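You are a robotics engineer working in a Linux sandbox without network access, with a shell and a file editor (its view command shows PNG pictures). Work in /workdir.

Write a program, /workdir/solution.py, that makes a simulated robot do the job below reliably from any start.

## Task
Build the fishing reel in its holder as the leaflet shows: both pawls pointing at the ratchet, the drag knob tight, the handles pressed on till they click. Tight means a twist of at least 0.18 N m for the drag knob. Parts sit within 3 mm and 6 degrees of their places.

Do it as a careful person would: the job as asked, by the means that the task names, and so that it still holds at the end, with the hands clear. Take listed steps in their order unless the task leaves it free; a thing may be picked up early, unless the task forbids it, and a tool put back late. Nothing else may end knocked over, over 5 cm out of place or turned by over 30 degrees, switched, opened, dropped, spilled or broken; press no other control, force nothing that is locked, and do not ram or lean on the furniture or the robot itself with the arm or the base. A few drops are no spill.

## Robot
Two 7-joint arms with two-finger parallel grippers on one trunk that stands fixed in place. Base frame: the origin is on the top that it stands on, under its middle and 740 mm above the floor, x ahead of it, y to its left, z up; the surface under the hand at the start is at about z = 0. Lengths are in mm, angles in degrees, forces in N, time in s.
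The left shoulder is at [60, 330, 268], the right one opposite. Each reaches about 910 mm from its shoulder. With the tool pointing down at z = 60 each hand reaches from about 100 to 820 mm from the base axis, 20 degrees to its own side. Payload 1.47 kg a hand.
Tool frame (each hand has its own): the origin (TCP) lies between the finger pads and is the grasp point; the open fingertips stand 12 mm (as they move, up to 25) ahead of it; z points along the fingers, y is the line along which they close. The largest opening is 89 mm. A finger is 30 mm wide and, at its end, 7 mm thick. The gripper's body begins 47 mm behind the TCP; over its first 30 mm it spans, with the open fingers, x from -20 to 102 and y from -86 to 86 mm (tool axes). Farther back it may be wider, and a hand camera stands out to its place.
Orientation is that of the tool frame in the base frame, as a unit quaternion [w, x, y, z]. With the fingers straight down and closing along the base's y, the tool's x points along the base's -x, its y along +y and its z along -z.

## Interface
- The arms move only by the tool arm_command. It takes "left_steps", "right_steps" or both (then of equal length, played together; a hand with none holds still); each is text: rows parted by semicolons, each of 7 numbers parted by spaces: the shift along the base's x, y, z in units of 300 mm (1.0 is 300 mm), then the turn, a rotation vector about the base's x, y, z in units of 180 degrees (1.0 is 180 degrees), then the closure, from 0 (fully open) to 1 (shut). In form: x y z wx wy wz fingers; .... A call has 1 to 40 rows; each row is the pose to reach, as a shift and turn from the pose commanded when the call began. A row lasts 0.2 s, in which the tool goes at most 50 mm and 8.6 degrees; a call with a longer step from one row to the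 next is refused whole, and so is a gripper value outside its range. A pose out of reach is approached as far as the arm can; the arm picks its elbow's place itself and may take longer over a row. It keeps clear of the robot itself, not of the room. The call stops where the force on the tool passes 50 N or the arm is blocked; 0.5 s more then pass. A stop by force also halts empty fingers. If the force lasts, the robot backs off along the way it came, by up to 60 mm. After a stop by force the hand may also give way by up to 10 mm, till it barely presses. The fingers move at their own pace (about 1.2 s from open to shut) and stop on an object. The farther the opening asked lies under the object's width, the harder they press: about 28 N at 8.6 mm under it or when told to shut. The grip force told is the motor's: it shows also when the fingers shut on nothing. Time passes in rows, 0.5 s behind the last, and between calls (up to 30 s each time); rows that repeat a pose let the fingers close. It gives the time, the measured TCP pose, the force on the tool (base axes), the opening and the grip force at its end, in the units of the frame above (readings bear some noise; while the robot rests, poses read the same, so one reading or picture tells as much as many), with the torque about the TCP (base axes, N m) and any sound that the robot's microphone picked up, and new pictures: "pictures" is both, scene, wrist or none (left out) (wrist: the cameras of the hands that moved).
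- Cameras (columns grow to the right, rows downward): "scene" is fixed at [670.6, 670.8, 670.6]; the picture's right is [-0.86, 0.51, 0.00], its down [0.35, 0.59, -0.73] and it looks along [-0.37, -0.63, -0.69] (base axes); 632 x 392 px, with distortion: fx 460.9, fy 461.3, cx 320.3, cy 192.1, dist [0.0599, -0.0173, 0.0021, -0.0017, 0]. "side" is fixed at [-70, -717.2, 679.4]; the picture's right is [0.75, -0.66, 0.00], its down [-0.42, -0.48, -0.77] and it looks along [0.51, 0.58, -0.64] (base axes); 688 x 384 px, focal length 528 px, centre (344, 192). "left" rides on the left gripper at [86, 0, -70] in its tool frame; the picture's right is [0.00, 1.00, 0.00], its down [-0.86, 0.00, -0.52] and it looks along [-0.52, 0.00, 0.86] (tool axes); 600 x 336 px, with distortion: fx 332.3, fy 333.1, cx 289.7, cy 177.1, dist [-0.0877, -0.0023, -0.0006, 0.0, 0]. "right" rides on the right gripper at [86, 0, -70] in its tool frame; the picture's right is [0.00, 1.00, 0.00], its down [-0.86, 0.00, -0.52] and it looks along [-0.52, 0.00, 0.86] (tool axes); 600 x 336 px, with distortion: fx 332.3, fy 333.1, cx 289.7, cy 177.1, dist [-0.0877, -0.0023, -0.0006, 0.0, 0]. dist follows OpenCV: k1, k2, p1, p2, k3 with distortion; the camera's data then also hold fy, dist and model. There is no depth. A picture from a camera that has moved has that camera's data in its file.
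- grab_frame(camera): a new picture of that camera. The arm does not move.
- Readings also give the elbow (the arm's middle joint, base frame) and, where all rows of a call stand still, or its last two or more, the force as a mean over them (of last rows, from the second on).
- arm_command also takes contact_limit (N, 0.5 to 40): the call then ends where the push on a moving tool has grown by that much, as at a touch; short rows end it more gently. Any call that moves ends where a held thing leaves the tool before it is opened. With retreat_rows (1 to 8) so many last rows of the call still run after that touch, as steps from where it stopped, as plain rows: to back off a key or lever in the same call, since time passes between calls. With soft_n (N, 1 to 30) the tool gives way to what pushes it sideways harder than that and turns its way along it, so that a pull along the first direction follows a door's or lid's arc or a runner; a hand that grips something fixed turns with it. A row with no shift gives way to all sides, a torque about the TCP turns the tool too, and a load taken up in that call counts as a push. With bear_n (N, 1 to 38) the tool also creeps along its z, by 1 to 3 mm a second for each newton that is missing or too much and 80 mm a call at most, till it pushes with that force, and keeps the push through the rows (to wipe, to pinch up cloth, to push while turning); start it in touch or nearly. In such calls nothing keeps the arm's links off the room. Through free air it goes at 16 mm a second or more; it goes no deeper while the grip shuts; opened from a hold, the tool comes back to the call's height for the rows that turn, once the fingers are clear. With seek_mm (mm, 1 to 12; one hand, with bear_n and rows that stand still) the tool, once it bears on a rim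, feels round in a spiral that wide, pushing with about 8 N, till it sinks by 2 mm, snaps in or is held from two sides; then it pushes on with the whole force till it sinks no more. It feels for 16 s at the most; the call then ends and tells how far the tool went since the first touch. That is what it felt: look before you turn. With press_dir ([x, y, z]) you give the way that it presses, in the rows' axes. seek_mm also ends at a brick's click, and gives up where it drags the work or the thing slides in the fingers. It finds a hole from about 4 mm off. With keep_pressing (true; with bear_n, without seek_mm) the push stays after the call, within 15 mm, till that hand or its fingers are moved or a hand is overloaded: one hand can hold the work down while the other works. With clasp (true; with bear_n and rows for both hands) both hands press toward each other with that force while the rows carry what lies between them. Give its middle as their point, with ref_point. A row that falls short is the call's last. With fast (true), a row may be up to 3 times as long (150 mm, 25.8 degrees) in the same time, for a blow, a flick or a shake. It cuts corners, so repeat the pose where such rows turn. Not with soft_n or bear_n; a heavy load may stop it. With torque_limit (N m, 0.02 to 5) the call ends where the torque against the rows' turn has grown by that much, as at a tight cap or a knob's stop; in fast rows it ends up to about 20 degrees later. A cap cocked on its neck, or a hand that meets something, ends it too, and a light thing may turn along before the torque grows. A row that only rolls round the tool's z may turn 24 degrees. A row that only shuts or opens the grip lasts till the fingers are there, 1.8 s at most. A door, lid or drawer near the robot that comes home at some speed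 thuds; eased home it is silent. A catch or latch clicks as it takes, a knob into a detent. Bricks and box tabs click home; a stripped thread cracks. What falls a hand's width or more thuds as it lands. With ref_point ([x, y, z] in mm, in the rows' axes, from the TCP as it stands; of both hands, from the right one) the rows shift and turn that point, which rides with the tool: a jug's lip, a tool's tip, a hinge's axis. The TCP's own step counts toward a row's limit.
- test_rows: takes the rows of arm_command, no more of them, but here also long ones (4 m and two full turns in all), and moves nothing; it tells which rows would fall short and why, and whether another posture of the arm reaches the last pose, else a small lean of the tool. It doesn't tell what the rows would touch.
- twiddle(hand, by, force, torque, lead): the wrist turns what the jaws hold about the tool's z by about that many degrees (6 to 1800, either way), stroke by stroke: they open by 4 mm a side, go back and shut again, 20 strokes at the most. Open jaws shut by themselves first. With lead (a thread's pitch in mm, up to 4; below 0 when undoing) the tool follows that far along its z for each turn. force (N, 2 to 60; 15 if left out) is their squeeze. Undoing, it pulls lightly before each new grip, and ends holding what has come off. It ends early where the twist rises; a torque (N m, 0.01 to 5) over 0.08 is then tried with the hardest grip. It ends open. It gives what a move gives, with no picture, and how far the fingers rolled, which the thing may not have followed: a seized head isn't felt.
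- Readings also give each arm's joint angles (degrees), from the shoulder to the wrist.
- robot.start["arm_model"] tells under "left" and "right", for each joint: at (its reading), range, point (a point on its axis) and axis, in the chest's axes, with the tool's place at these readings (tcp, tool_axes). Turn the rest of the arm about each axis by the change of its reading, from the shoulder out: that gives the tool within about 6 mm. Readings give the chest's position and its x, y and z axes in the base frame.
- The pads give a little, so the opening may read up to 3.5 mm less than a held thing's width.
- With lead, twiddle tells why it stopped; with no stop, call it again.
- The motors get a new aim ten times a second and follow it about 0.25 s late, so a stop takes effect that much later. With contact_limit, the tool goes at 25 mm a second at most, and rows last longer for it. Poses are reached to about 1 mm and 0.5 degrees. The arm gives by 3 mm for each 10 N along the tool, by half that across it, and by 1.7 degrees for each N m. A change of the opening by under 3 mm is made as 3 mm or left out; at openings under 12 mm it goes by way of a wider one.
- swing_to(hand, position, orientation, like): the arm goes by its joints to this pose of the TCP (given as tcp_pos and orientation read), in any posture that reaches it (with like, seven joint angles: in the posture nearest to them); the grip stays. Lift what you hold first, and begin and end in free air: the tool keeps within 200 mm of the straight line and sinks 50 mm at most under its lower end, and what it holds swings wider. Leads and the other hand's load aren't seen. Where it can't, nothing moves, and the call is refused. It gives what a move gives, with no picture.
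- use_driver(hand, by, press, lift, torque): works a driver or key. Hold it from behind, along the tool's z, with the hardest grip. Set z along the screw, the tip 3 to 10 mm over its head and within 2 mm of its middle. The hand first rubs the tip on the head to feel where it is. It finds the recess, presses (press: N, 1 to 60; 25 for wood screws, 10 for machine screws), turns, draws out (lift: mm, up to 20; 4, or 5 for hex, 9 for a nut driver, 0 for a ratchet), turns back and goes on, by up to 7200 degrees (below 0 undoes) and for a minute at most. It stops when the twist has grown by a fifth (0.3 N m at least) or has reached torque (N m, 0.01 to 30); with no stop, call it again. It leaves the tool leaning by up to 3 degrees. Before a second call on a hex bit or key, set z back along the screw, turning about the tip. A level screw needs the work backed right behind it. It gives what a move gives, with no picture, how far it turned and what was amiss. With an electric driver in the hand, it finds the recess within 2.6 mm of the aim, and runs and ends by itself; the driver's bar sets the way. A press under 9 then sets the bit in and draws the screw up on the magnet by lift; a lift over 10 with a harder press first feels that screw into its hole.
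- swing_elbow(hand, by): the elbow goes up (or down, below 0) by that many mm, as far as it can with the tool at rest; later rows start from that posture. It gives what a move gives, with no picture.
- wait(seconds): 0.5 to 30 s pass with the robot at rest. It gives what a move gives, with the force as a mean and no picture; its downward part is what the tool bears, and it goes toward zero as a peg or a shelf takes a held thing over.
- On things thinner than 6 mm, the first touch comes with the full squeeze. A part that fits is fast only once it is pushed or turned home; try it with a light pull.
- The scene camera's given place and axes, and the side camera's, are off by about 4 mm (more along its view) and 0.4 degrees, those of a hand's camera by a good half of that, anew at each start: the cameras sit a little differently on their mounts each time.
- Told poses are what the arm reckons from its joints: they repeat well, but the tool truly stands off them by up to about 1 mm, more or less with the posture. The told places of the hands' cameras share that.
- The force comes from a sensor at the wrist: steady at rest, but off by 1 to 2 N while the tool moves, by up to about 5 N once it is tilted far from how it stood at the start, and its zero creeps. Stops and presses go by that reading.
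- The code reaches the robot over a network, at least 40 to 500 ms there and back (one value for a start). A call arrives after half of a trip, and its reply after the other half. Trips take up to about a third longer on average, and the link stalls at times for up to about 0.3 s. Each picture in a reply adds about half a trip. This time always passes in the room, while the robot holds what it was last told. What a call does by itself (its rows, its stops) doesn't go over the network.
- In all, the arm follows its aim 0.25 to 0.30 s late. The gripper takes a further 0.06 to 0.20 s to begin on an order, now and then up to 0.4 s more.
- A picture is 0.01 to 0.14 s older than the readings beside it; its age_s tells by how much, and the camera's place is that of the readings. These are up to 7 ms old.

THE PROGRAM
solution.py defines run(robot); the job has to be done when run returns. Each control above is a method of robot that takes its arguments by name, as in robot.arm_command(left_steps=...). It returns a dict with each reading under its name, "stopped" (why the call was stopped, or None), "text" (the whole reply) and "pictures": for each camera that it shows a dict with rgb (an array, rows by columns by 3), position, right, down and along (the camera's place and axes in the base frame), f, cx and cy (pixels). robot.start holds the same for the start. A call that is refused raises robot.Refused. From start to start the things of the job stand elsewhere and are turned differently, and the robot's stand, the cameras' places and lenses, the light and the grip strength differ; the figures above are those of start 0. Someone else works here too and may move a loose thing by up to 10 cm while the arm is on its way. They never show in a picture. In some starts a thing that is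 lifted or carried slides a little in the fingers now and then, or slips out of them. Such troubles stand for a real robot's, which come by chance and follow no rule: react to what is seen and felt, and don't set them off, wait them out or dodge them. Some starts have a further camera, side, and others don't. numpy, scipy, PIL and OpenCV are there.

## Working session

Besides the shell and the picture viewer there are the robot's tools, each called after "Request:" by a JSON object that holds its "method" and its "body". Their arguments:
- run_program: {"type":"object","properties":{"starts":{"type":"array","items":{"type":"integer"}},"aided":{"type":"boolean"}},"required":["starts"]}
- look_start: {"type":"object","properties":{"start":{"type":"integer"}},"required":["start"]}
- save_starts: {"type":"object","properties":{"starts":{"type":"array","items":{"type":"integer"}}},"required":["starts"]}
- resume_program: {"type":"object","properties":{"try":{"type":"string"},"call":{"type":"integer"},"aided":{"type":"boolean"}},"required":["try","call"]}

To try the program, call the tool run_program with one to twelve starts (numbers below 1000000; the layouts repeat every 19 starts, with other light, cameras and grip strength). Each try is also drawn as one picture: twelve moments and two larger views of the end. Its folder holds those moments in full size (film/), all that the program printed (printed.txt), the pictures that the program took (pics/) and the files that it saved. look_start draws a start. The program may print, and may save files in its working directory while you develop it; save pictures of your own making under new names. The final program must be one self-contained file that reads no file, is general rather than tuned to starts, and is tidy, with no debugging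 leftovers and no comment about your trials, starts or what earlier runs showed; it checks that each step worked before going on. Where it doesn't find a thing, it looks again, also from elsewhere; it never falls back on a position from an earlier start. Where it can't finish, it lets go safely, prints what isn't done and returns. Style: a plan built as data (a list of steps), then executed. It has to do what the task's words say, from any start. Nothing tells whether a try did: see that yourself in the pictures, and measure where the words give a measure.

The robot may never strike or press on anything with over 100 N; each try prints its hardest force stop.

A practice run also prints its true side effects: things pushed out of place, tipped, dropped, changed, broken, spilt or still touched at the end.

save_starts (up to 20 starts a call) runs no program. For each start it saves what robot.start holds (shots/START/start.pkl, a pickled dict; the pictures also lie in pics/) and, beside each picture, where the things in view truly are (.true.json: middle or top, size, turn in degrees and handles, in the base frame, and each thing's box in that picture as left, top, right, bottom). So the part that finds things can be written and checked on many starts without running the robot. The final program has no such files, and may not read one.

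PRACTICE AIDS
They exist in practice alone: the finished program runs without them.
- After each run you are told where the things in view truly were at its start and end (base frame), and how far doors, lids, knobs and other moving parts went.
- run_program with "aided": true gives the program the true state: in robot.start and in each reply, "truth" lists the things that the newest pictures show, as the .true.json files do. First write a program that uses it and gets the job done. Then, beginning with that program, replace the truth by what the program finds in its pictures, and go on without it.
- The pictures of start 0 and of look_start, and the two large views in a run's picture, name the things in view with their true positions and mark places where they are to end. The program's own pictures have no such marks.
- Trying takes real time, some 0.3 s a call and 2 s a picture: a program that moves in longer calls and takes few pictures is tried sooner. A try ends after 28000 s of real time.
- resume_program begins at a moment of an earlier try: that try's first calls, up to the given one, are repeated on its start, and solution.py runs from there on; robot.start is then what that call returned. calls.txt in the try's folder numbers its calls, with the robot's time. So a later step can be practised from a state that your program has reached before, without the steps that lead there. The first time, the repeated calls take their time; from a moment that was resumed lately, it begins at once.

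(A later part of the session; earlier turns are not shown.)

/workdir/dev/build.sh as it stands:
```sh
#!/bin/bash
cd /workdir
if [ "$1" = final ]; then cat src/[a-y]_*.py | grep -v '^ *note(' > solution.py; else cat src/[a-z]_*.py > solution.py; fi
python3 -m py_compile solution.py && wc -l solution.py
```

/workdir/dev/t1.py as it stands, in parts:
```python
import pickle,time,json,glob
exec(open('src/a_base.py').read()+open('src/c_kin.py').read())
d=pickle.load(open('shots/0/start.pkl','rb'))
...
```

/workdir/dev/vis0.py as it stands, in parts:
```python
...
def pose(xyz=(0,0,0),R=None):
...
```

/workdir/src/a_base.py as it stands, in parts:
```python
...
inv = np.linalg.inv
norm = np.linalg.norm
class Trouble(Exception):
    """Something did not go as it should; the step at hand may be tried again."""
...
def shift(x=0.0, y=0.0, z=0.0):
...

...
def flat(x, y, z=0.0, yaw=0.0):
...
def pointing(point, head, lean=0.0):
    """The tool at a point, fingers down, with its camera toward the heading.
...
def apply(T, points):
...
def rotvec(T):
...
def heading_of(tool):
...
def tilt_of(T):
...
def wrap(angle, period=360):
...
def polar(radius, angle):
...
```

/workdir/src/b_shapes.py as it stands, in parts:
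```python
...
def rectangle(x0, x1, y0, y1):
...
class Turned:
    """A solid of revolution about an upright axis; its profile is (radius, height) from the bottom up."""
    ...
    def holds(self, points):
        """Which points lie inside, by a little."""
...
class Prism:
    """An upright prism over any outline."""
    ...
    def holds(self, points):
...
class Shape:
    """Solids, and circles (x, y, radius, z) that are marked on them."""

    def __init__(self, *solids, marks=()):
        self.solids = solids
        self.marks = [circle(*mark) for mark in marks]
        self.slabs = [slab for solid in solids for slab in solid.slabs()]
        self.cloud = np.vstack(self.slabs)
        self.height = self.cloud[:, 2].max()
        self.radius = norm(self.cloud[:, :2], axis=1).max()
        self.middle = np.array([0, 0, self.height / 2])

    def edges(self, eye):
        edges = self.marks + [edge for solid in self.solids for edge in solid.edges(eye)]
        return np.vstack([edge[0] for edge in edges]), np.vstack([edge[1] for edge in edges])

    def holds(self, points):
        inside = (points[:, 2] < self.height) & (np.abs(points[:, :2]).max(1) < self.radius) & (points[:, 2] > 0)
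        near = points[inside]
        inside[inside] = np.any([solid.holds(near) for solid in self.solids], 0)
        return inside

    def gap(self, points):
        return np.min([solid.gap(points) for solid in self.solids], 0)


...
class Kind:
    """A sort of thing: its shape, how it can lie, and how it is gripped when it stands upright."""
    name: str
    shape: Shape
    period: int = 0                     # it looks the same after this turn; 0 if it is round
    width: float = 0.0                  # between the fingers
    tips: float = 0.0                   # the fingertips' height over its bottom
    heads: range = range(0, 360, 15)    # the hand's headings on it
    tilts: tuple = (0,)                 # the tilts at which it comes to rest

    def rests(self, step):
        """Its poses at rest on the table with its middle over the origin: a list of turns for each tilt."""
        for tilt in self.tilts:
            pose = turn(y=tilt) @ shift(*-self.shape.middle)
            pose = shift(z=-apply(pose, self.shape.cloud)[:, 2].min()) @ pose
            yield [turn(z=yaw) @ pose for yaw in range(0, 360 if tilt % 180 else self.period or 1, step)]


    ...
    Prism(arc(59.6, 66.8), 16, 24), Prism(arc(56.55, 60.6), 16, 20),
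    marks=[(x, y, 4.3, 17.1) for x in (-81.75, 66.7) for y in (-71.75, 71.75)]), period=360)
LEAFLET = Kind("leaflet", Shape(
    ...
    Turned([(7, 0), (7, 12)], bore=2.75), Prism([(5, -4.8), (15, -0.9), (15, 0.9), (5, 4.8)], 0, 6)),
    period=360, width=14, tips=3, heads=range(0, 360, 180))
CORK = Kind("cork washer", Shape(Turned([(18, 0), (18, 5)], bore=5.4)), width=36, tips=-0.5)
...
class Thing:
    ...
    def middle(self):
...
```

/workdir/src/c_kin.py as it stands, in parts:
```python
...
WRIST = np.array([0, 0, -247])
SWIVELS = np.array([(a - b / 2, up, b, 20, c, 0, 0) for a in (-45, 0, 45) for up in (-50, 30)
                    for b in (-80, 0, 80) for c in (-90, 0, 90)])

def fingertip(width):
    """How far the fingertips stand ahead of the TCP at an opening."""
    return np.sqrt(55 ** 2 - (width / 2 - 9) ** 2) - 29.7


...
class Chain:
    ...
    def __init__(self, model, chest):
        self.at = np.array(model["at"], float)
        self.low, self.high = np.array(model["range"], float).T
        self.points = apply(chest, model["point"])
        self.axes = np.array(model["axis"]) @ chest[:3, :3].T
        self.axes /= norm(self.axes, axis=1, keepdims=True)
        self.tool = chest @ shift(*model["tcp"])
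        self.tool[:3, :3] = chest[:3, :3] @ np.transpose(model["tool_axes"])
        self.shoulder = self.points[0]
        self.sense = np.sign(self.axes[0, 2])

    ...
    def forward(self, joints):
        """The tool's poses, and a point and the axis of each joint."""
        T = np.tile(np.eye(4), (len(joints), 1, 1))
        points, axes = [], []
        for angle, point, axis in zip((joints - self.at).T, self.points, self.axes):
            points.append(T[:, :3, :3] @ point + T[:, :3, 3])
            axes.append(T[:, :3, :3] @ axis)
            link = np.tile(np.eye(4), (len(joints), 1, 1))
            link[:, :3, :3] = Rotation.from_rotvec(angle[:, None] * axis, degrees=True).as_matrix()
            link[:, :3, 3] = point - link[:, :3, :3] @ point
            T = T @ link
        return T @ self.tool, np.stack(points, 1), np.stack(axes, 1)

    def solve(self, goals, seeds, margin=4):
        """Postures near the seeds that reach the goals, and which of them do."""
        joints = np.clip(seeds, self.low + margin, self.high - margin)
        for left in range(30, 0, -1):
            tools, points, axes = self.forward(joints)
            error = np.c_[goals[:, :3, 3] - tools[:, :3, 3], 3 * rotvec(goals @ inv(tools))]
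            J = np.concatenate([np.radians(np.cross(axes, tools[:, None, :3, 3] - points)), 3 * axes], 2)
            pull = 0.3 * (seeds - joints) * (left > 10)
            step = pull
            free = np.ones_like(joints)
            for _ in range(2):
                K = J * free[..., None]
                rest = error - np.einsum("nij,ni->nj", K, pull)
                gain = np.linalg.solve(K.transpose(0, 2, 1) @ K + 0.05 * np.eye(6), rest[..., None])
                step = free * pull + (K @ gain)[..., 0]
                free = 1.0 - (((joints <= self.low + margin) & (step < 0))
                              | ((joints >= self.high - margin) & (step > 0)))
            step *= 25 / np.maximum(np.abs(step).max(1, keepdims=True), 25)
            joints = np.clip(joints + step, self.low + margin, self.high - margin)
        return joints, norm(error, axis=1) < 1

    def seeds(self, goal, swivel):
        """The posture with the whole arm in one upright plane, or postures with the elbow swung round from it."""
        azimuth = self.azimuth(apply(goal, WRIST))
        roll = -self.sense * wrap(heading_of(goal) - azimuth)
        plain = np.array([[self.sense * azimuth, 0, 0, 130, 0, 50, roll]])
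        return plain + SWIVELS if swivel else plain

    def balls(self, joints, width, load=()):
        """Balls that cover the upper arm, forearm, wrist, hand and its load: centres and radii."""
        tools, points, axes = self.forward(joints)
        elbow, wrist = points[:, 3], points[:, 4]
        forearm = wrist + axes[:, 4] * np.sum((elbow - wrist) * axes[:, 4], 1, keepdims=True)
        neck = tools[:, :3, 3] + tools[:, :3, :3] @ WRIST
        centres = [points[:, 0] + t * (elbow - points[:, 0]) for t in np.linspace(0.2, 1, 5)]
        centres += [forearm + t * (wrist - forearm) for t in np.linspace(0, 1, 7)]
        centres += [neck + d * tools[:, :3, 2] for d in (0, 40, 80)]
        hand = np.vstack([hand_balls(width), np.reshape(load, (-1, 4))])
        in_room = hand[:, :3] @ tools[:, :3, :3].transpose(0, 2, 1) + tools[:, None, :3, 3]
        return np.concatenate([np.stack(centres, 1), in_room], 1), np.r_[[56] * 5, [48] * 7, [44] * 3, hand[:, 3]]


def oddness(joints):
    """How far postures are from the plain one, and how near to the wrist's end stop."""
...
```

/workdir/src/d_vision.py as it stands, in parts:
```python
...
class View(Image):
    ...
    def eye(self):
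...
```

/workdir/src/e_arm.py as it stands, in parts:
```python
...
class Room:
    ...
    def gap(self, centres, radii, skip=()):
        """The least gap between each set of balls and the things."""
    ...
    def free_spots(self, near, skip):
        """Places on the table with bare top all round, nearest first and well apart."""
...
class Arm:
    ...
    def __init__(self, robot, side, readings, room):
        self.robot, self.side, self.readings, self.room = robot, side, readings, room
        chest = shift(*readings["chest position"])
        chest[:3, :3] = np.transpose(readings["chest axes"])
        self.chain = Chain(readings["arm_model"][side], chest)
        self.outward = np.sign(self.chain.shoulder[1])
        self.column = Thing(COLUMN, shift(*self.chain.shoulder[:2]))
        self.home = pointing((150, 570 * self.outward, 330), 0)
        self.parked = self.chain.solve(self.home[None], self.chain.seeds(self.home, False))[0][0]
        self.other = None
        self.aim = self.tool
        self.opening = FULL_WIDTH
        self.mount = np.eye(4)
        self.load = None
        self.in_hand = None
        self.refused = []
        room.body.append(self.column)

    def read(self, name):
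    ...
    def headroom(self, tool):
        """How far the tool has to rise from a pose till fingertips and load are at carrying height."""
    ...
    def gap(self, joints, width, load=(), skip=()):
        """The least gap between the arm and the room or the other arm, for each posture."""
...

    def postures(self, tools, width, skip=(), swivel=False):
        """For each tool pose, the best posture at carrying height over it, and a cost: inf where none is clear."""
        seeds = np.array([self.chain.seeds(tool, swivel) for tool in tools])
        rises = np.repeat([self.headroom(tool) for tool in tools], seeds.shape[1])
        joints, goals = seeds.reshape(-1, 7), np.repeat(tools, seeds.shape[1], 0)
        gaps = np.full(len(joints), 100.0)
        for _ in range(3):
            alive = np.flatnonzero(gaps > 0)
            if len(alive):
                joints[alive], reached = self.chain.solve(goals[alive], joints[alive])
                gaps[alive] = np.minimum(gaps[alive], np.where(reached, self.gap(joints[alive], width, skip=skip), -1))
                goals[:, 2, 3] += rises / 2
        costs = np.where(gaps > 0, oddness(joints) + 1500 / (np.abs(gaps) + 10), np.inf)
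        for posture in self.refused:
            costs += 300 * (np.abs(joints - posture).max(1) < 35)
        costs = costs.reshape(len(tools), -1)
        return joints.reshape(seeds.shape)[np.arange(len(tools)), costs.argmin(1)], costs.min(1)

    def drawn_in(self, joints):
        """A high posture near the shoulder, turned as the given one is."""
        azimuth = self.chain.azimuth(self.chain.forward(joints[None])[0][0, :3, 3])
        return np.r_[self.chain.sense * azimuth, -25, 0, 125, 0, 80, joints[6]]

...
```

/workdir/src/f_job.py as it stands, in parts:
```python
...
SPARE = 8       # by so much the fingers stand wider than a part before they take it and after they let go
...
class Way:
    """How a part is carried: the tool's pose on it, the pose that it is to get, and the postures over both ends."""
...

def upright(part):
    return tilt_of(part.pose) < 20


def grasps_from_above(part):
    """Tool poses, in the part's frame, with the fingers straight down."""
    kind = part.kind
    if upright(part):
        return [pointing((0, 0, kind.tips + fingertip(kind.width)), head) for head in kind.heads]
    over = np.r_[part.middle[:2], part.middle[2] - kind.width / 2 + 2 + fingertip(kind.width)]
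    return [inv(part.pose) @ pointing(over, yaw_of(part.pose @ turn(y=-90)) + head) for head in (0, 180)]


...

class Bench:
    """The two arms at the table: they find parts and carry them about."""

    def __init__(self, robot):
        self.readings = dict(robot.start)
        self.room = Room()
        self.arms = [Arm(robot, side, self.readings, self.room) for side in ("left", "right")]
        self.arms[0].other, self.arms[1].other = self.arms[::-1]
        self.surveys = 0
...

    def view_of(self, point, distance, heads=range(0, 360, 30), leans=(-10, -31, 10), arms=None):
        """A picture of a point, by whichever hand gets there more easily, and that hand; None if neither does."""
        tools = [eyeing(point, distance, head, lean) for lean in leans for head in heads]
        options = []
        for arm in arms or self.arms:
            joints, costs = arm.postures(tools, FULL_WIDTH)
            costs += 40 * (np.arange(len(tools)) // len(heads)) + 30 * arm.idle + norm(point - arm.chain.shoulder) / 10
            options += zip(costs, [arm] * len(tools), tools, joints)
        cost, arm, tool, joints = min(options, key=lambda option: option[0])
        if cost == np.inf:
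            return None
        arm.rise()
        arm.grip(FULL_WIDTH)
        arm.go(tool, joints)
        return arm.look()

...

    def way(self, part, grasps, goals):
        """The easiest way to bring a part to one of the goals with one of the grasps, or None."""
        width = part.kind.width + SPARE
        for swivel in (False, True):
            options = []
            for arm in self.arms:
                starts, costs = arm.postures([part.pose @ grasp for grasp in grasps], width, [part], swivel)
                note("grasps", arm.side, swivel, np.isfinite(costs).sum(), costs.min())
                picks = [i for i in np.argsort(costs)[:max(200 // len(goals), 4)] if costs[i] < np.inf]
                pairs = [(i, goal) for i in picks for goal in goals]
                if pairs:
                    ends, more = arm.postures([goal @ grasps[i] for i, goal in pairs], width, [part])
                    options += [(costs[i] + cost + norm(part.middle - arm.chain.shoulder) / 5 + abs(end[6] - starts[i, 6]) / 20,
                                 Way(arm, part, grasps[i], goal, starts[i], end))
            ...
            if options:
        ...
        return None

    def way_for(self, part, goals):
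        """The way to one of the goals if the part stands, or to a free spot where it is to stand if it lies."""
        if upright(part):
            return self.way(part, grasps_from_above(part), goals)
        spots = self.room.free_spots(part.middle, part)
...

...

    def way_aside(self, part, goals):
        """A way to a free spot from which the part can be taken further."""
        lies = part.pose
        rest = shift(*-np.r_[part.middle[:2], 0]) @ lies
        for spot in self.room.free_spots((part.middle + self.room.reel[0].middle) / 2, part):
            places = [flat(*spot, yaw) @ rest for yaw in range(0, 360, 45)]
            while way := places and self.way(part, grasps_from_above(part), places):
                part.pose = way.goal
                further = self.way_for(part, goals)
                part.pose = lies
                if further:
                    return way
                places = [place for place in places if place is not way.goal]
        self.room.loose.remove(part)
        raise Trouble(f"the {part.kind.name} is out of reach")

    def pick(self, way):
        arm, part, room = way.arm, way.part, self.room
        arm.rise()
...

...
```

```bash
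cd /workdir && python3 - <<'E'
s=open('src/b_shapes.py').read()
s=s.replace('''    """Solids, and circles (x, y, radius, z) that are marked on them."""

    def __init__(self, *solids, marks=()):
        self.solids = solids
''','''    """Solids, circles (x, y, radius, z) that are marked on them, and plainer solids to keep clear of."""

    def __init__(self, *solids, marks=(), bulk=()):
        self.solids = solids
        self.bulk = bulk or solids
''').replace("for solid in self.solids], 0)\n\n\ndef star","for solid in self.bulk], 0)\n\n\ndef star")
s=s.replace("for y in (-71.75, 71.75)]), period=360)","for y in (-71.75, 71.75)],\n    bulk=[Prism(rectangle(-95, 80, -85, 85), 0, 17), Turned([(67, 16), (67, 24)], bore=55.5)]), period=360)")
open('src/b_shapes.py','w').write(s)
s=open('src/c_kin.py').read()
a=s.index('        T = np.tile(np.eye(4), (len(joints), 1, 1))');b=s.index('    def solve(')
s=s[:a]+'''        angles = np.radians(joints - self.at)[..., None, None]
        links = np.eye(4) + np.sin(angles) * self.twists + (1 - np.cos(angles)) * (self.twists @ self.twists)
        for i in range(1, 7):
            links[:, i] = links[:, i - 1] @ links[:, i]
        turns = links[..., :3, :3]
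        points = (turns @ self.points[..., None])[..., 0] + links[..., :3, 3]
        return links[:, 6] @ self.tool, points, (turns @ self.axes[..., None])[..., 0]

'''+s[b:]
s=s.replace('''        self.tool = chest @''','''        self.twists = np.zeros((7, 4, 4))
        self.twists[:, :3, :3] = np.cross(np.eye(3), self.axes[:, None])
        self.twists[:, :3, 3] = np.cross(self.points, self.axes)
        self.tool = chest @''')
s=s.replace('''            error = np.c_[goals[:, :3, 3] - tools[:, :3, 3], 3 * rotvec(goals @ inv(tools))]
''','''            askew = np.degrees(np.cross(tools[:, :3, :3], goals[:, :3, :3], axis=1).sum(2)) / 2
            error = np.c_[goals[:, :3, 3] - tools[:, :3, 3], 3 * askew]
''')
s=s.replace("        return joints, norm(error, axis=1) < 1","        return joints, norm((goals - tools)[:, :3] * (100, 100, 100, 1), axis=(1, 2)) < 1.5")
s=s.replace("            step = pull\n","")
s=s.replace("for left in range(30, 0, -1):","for left in range(24, 0, -1):").replace("(left > 10)","(left > 8)")
open('src/c_kin.py','w').write(s)
E
timeout 500 python3 -u dev/t5.py 0 1 2 4 5 8 9 10 11 14 15 18
```

```text
0 782 fra:l0/0 rat:l0/0 paw:l0/45 paw:l0/0 cor:l0/0 spo:l0/0 bra:l0/0 dra:r0/0 han:r119/2 han:r86/5 2
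1 732 fra:l0/0 rat:l4/0 paw:l0/0 paw:l0/0 cor:l0/0 spo:r0/0 bra:l0/0 dra:l0/0 han:r102/3 han:r111/2 2
2 780 fra:l1/0 rat:l0/0 paw:r0/0 paw:l0/0 cor:l0/0 spo:r0/0 bra:l0/0 dra:r0/0 han:r113/0 han:r86/1 2
4 772 fra:l0/0 rat:r0/0 paw:r0/0 paw:l0/0 cor:l0/0 spo:l0/0 bra:l0/0 dra:r0/0 han:r104/1 han:r105/1 2
5 778 fra:l5/0 rat:l0/0 paw:l0/29 paw:l0/0 cor:l0/0 spo:r0/0 bra:l0/0 dra:r0/0 han:r110/1 han:r115/1 2
8 735 fra:l0/0 rat:r0/0 paw:r0/14 paw:l28/0 cor:l0/0 spool NONE [ 207.  -401.    18.5] bra:l0/0 dra:r0/0 han:r0/0 han:r113/3 6
9 688 fra:l0/0 ratchet NONE [ 45.  229.    6.5] paw:r0/0 paw:r43/0 cor:l0/0 spo:l0/0 bra:l0/0 dra:r0/0 han:l64/6 han:r114/1 6
10 778 fra:l0/0 rat:l0/0 paw:r0/16 paw:l0/0 cor:l0/0 spo:r0/0 bra:l0/0 dra:r0/0 han:r204/1 han:r98/1 2
11 775 fra:l0/0 rat:l0/0 paw:l0/0 paw:r7/8 cor:l0/0 spo:r0/0 bra:l0/0 dra:r0/0 han:r106/1 han:l58/40 2
14 730 fra:l0/0 rat:l0/0 paw:r19/0 pawl NONE [556.98 286.42   6.  ] cor:l0/0 spo:r0/0 bra:l0/0 dra:r0/0 han:r102/1 han:r111/1 3
15 782 fra:l1/0 rat:r0/0 paw:r0/0 paw:l0/0 cor:l0/0 spo:r0/0 bra:r0/0 dra:r0/0 han:l55/10 han:r148/2 2
18 778 fra:r0/0 rat:l0/0 paw:l0/0 paw:l0/16 cor:l0/0 spo:l0/0 bra:l0/0 dra:r0/0 han:l2/2 han:r285/1 2
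```

```bash
cd /workdir && python3 - <<'E'
s=open('src/c_kin.py').read()
a=s.index('SWIVELS =');b=s.index('\n\ndef fingertip')
s=s[:a]+s[b:]
a=s.index('    def seeds(');b=s.index('    def balls(')
s=s[:a]+'''    def plain(self, goal):
        """A seed for a goal, with the whole arm in one upright plane."""
        azimuth = self.azimuth(apply(goal, WRIST))
        return np.array([self.sense * azimuth, 0, 0, 130, 0, 50, -self.sense * wrap(heading_of(goal) - azimuth)])

'''+s[b:]
open('src/c_kin.py','w').write(s)
s=open('src/e_arm.py').read()
s=s.replace("self.chain.seeds(self.home, False))","self.chain.plain(self.home)[None])")
a=s.index('    def postures(');b=s.index('    def drawn_in(')
s=s[:a]+'''    def postures(self, tools, width, skip=()):
        """For each tool pose, the posture at carrying height over it, and a cost: inf if the way down is not clear."""
        goals = np.array(tools)
        joints = np.array([self.chain.plain(tool) for tool in tools])
        rises = np.array([self.headroom(tool) for tool in tools])
        gaps = np.full(len(tools), 100.0)
        for _ in range(3):
            alive = np.flatnonzero(gaps > 0)
            if len(alive):
                joints[alive], reached = self.chain.solve(goals[alive], joints[alive])
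                gaps[alive] = np.minimum(gaps[alive], np.where(reached, self.gap(joints[alive], width, skip=skip), -1))
                goals[:, 2, 3] += rises / 2
        costs = oddness(joints)
        costs = np.where((gaps > 0) & (costs < 170), costs + 1500 / (np.abs(gaps) + 10), np.inf)
        for posture in self.refused:
            costs += 300 * (np.abs(joints - posture).max(1) < 35)
        return joints, costs

'''+s[b:]
open('src/e_arm.py','w').write(s)
s=open('src/f_job.py').read()
a=s.index('def grasps_from_above');b=s.index('class Bench')
s=s[:a]+'''def leaning(point, head, lean, width, inset):
    """The leaning tool with the low corners of its fingertips at a point's height, inset mm past it."""
    side = np.sign(lean)
    return flat(*point, head) @ pointing((side * inset, 0, 0), 0, lean) @ shift(-15 * side, 0, -fingertip(width))


def grasps(part, leans=(0,)):
    """Tool poses on a part, in its own frame: across its axis, and straight down or at other leans."""
    kind = part.kind
    if not upright(part):
        point = np.r_[part.middle[:2], part.middle[2] - kind.width / 2 + 2]
        return [inv(part.pose) @ leaning(point, axis_of(part) + head, lean, kind.width, 2)
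                for head in (0, 180) for lean in leans]
    heads, tips = kind.heads, kind.tips
    if any(leans) and kind.round_from:
        heads, tips = range(0, 360, 15), kind.round_from
    return [leaning((0, 0, tips), head, lean, kind.width, 2) for head in heads for lean in leans]


def grasps_to_stand(part):
    """Tool poses on a lying part that lean so far over its top end that it can be stood up."""
    point = np.r_[part.middle[:2] + polar(6, axis_of(part)), part.middle[2] - part.kind.width / 2 + 2]
    return [inv(part.pose) @ leaning(point, axis_of(part) + 180, lean, part.kind.width, 0) for lean in (-58, -50, -65)]


'''+s[b:]
s=s.replace('''def upright(part):
    return tilt_of(part.pose) < 20
''','''def upright(part):
    return tilt_of(part.pose) < 20


def axis_of(part):
    """The heading from a lying part's bottom to its top."""
    return np.degrees(np.arctan2(part.pose[1, 2], part.pose[0, 2]))
''')
a=s.index('    def way(self');b=s.index('    def way_for')
s=s[:a]+'''    def way(self, part, holds, goals):
        """The easiest way to bring a part to one of the goals with one of the grasps, or None."""
        width = part.kind.width + SPARE
        options = []
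        for arm in self.arms:
            starts, costs = arm.postures([part.pose @ grasp for grasp in holds], width, [part])
            costs += norm(part.middle - arm.chain.shoulder) / 5
            picks = [i for i in np.argsort(costs)[:max(200 // len(goals), 4)] if costs[i] < np.inf]
            pairs = [(i, goal) for i in picks for goal in goals]
            if pairs:
                ends, more = arm.postures([goal @ holds[i] for i, goal in pairs], width, [part])
                options += [(costs[i] + cost + abs(end[6] - starts[i, 6]) / 20, Way(arm, part, holds[i], goal, starts[i], end))
                            for (i, goal), end, cost in zip(pairs, ends, more) if cost < np.inf]
        return min(options, key=lambda option: option[0])[1] if options else None

'''+s[b:]
s=s.replace("self.way(part, grasps_from_above(part), goals)","self.way(part, grasps(part), goals)")
a=s.index('    def way_aside');b=s.index('    def pick(')
s=s[:a]+'''    def way_aside(self, part, goals):
        """A way to a free spot from which the part can be taken further."""
        lies = part.pose
        places = []
        for spot in self.room.free_spots((part.middle + self.room.reel[0].middle) / 2, part)[:3]:
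            for yaw in range(0, 360, 45):
                part.pose = flat(*spot, yaw) @ shift(*-lies[:2, 3]) @ lies
                places += [part.pose] if self.way_for(part, goals[::3]) else []
        part.pose = lies
        for leans in ((0,), (0, -15, 15), (-25, 25, -35, 35, -50)):
            way = places and self.way(part, grasps(part, leans), places)
            if way:
                return way
        self.room.loose.remove(part)
        raise Trouble(f"the {part.kind.name} is out of reach")

'''+s[b:]
s=s.replace("leans=(-10, -31, 10)","leans=(-10, -31, 10, 28)")
open('src/f_job.py','w').write(s)
s=open('src/b_shapes.py').read()
s=s.replace("    tilts: tuple","    round_from: float = 0.0             # the height from which any heading would do\n    tilts: tuple")
s=s.replace("heads=range(0, 360, 180))","heads=range(0, 360, 180), round_from=7)")
open('src/b_shapes.py','w').write(s)
E
timeout 500 python3 -u dev/t5.py 8 9 10 14 15 18
```

```text
8 735 fra:l0/0 rat:r0/0 paw:r0/14 paw:l28/0 cor:l0/0 spo:r2/1ASIDE bra:l0/0 dra:r0/0 han:r0/0 han:r113/3 6
9 688 fra:l0/0 rat:l5/8ASIDE paw:r0/0 paw:r43/0 cor:l0/0 spo:l0/0 bra:l0/0 dra:r0/0 han:l64/6 han:r114/1 10
10 778 fra:l0/0 rat:l0/0 paw:r0/16 paw:l0/0 cor:l0/0 spo:r0/0 bra:l0/0 dra:r0/0 han:r2/0ASIDE han:r98/1 5
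14 730 fra:l0/0 rat:l0/0 paw:r19/0 paw:l43/2ASIDE cor:l0/0 spo:r0/0 bra:l0/0 dra:r0/0 han:r102/1 han:r111/1 4
15 782 fra:l1/0 rat:r0/0 paw:r0/0 paw:l0/0 cor:l0/0 spo:r0/0 bra:r0/0 dra:r0/0 han:l55/10 han:r148/2 2
18 778 fra:r0/0 rat:l0/0 paw:l0/0 paw:l0/16 cor:l0/0 spo:l0/0 bra:l0/0 dra:r0/0 han:l2/2 han:r1/0ASIDE 6
```

```bash
cd /workdir && dev/build.sh
```

```text
1414 solution.py
```

Request:
{"method": "run_program", "body": {"starts": [0,1,4], "aided": true}}

```text
start 0: the program ran to its end; ended at 206 s after 140 calls; force stops 0; side effects: none; picture: runs/013_start0/film.png
truly, at the start (base frame, mm): reel frame middle [275.0, 171.0, 37.0], turned 59.0 degrees; brass ratchet middle [462.0, 346.0, 7.0], turned -123.0 degrees; steel pawl middle [369.0, 306.0, 6.0], turned 28.0 degrees; steel pawl middle [421.0, 236.0, 6.0], turned -69.0 degrees; cork washer middle [497.0, 206.0, 23.0], turned -63.0 degrees; reel spool middle [215.0, -217.0, 19.0], turned -46.0 degrees; brass washer middle [528.0, 143.0, 22.0], turned -63.0 degrees; drag knob middle [420.0, -219.0, 8.0], turned -32.0 degrees; reel handle middle [271.0, -356.0, 8.0], turned -37.0 degrees; reel handle middle [519.0, -404.0, 8.0], turned -73.0 degrees; fishing reel leaflet middle [667.0, -141.0, 133.0], turned -91.0 degrees; peg board middle [512.0, 174.0, 12.0], turned -63.0 degrees
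truly, at the end (base frame, mm): reel frame middle [361.0, -50.0, 53.0], turned -90.0 degrees; brass ratchet middle [462.0, 346.0, 7.0], turned -123.0 degrees; steel pawl middle [369.0, 306.0, 6.0], turned 28.0 degrees; steel pawl middle [421.0, 236.0, 6.0], turned -69.0 degrees; cork washer middle [497.0, 206.0, 23.0], turned -63.0 degrees; reel spool middle [215.0, -217.0, 19.0], turned -46.0 degrees; brass washer middle [528.0, 143.0, 22.0], turned -63.0 degrees; drag knob middle [420.0, -219.0, 8.0], turned -32.0 degrees; reel handle middle [271.0, -356.0, 8.0], turned -37.0 degrees; reel handle middle [519.0, -404.0, 8.0], turned -73.0 degrees
put the ratchet on the frame: there is no clear way for the arm
put the ratchet on the frame: there is no clear way for the arm
put the ratchet on the frame: there is no clear way for the arm
put the ratchet on the frame: there is no clear way for the arm
Not done: put the ratchet on the frame; put the pawl on the frame; put the pawl on the frame; put the cork was

start 1: the program ran to its end; ended at 574 s after 339 calls; force stops 0; side effects: none; picture: runs/013_start1/film.png
truly, at the start (base frame, mm): reel frame middle [200.0, 90.0, 37.0], turned -79.0 degrees; brass ratchet middle [286.0, 292.0, 7.0], turned 0.0 degrees; steel pawl middle [365.0, 216.0, 6.0], turned -147.0 degrees; steel pawl middle [307.0, 223.0, 6.0], turned -116.0 degrees; cork washer middle [424.0, 138.0, 23.0], turned -79.0 degrees; reel spool middle [329.0, -351.0, 19.0], turned 37.0 degrees; brass washer middle [438.0, 69.0, 22.0], turned -79.0 degrees; drag knob middle [246.0, -233.0, 8.0], turned 163.0 degrees; reel handle middle [212.0, -341.0, 8.0], turned 87.0 degrees; reel handle middle [458.0, -406.0, 8.0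], turned -148.0 degrees; fishing reel leaflet middle [615.0, -170.0, 133.0], turned -88.0 degrees; peg board middle [431.0, 103.0, 12.0], turned -79.0 degrees
truly, at the end (base frame, mm): reel frame middle [311.0, -101.0, 53.0], turned -89.0 degrees; brass ratchet middle [286.0, 292.0, 7.0], turned 0.0 degrees; steel pawl middle [365.0, 216.0, 6.0], turned -147.0 degrees; steel pawl middle [307.0, 223.0, 6.0], turned -116.0 degrees; cork washer middle [424.0, 138.0, 23.0], turned -79.0 degrees; reel spool middle [329.0, -351.0, 19.0], turned 37.0 degrees; brass washer middle [438.0, 69.0, 22.0], turned -79.0 degrees; drag knob middle [246.0, -233.0, 8.0], turned 163.0 degrees; reel handle middle [212.0, -341.0, 8.0], turned 87.0 degrees; reel handle middle [458.0, -406.0, 8.0], turned -148.0 degrees
put the ratchet on the frame: the arm cannot go there: it found no way there; nothing moved
put the ratchet on the frame: there is no clear way for the arm
put the ratchet on the frame: the arm cannot go there: it found no way there; nothing moved
put the ratchet on the frame: no ratchet is to be seen
Not done: put the ratchet on the frame; put the pawl on the frame; put the pawl on the frame; put the cork was

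start 4: the program ran to its end; ended at 134 s after 85 calls; force stops 0; side effects: none; picture: runs/013_start4/film.png
truly, at the start (base frame, mm): reel frame middle [252.0, 129.0, 37.0], turned -39.0 degrees; brass ratchet middle [277.0, 335.0, 7.0], turned -5.0 degrees; steel pawl middle [219.0, 280.0, 6.0], turned 65.0 degrees; steel pawl middle [389.0, 230.0, 6.0], turned 45.0 degrees; cork washer middle [489.0, 192.0, 23.0], turned -116.0 degrees; reel spool middle [221.0, -240.0, 19.0], turned 51.0 degrees; brass washer middle [459.0, 129.0, 22.0], turned -116.0 degrees; drag knob middle [470.0, -259.0, 8.0], turned 39.0 degrees; reel handle middle [460.0, -314.0, 8.0], turned 110.0 degrees; reel handle middle [462.0, -407.0, 8.0], turned 100.0 degrees; fishing reel leaflet middle [656.0, -77.0, 133.0], turned -87.0 degrees; peg board middle [474.0, 161.0, 12.0], turned -116.0 degrees; fishing bobber middle [665.0, 510.0, 15.0], turned -90.0 degrees; fishing bobber middle [715.0, 450.0, 15.0], turned -90.0 degrees
truly, at the end (base frame, mm): reel frame middle [361.0, -51.0, 53.0], turned -90.0 degrees; brass ratchet middle [277.0, 335.0, 7.0], turned -5.0 degrees; steel pawl middle [219.0, 280.0, 6.0], turned 65.0 degrees; steel pawl middle [389.0, 230.0, 6.0], turned 45.0 degrees; cork washer middle [489.0, 192.0, 23.0], turned -116.0 degrees; reel spool middle [221.0, -240.0, 19.0], turned 51.0 degrees; brass washer middle [459.0, 129.0, 22.0], turned -116.0 degrees; drag knob middle [470.0, -259.0, 8.0], turned 39.0 degrees; reel handle middle [460.0, -314.0, 8.0], turned 110.0 degrees; reel handle middle [462.0, -407.0, 8.0], turned 100.0 degrees
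put the ratchet on the frame: there is no clear way for the arm
put the ratchet on the frame: there is no clear way for the arm
put the ratchet on the frame: there is no clear way for the arm
put the ratchet on the frame: there is no clear way for the arm
Not done: put the ratchet on the frame; put the pawl on the frame; put the pawl on the frame; put the cork was
```

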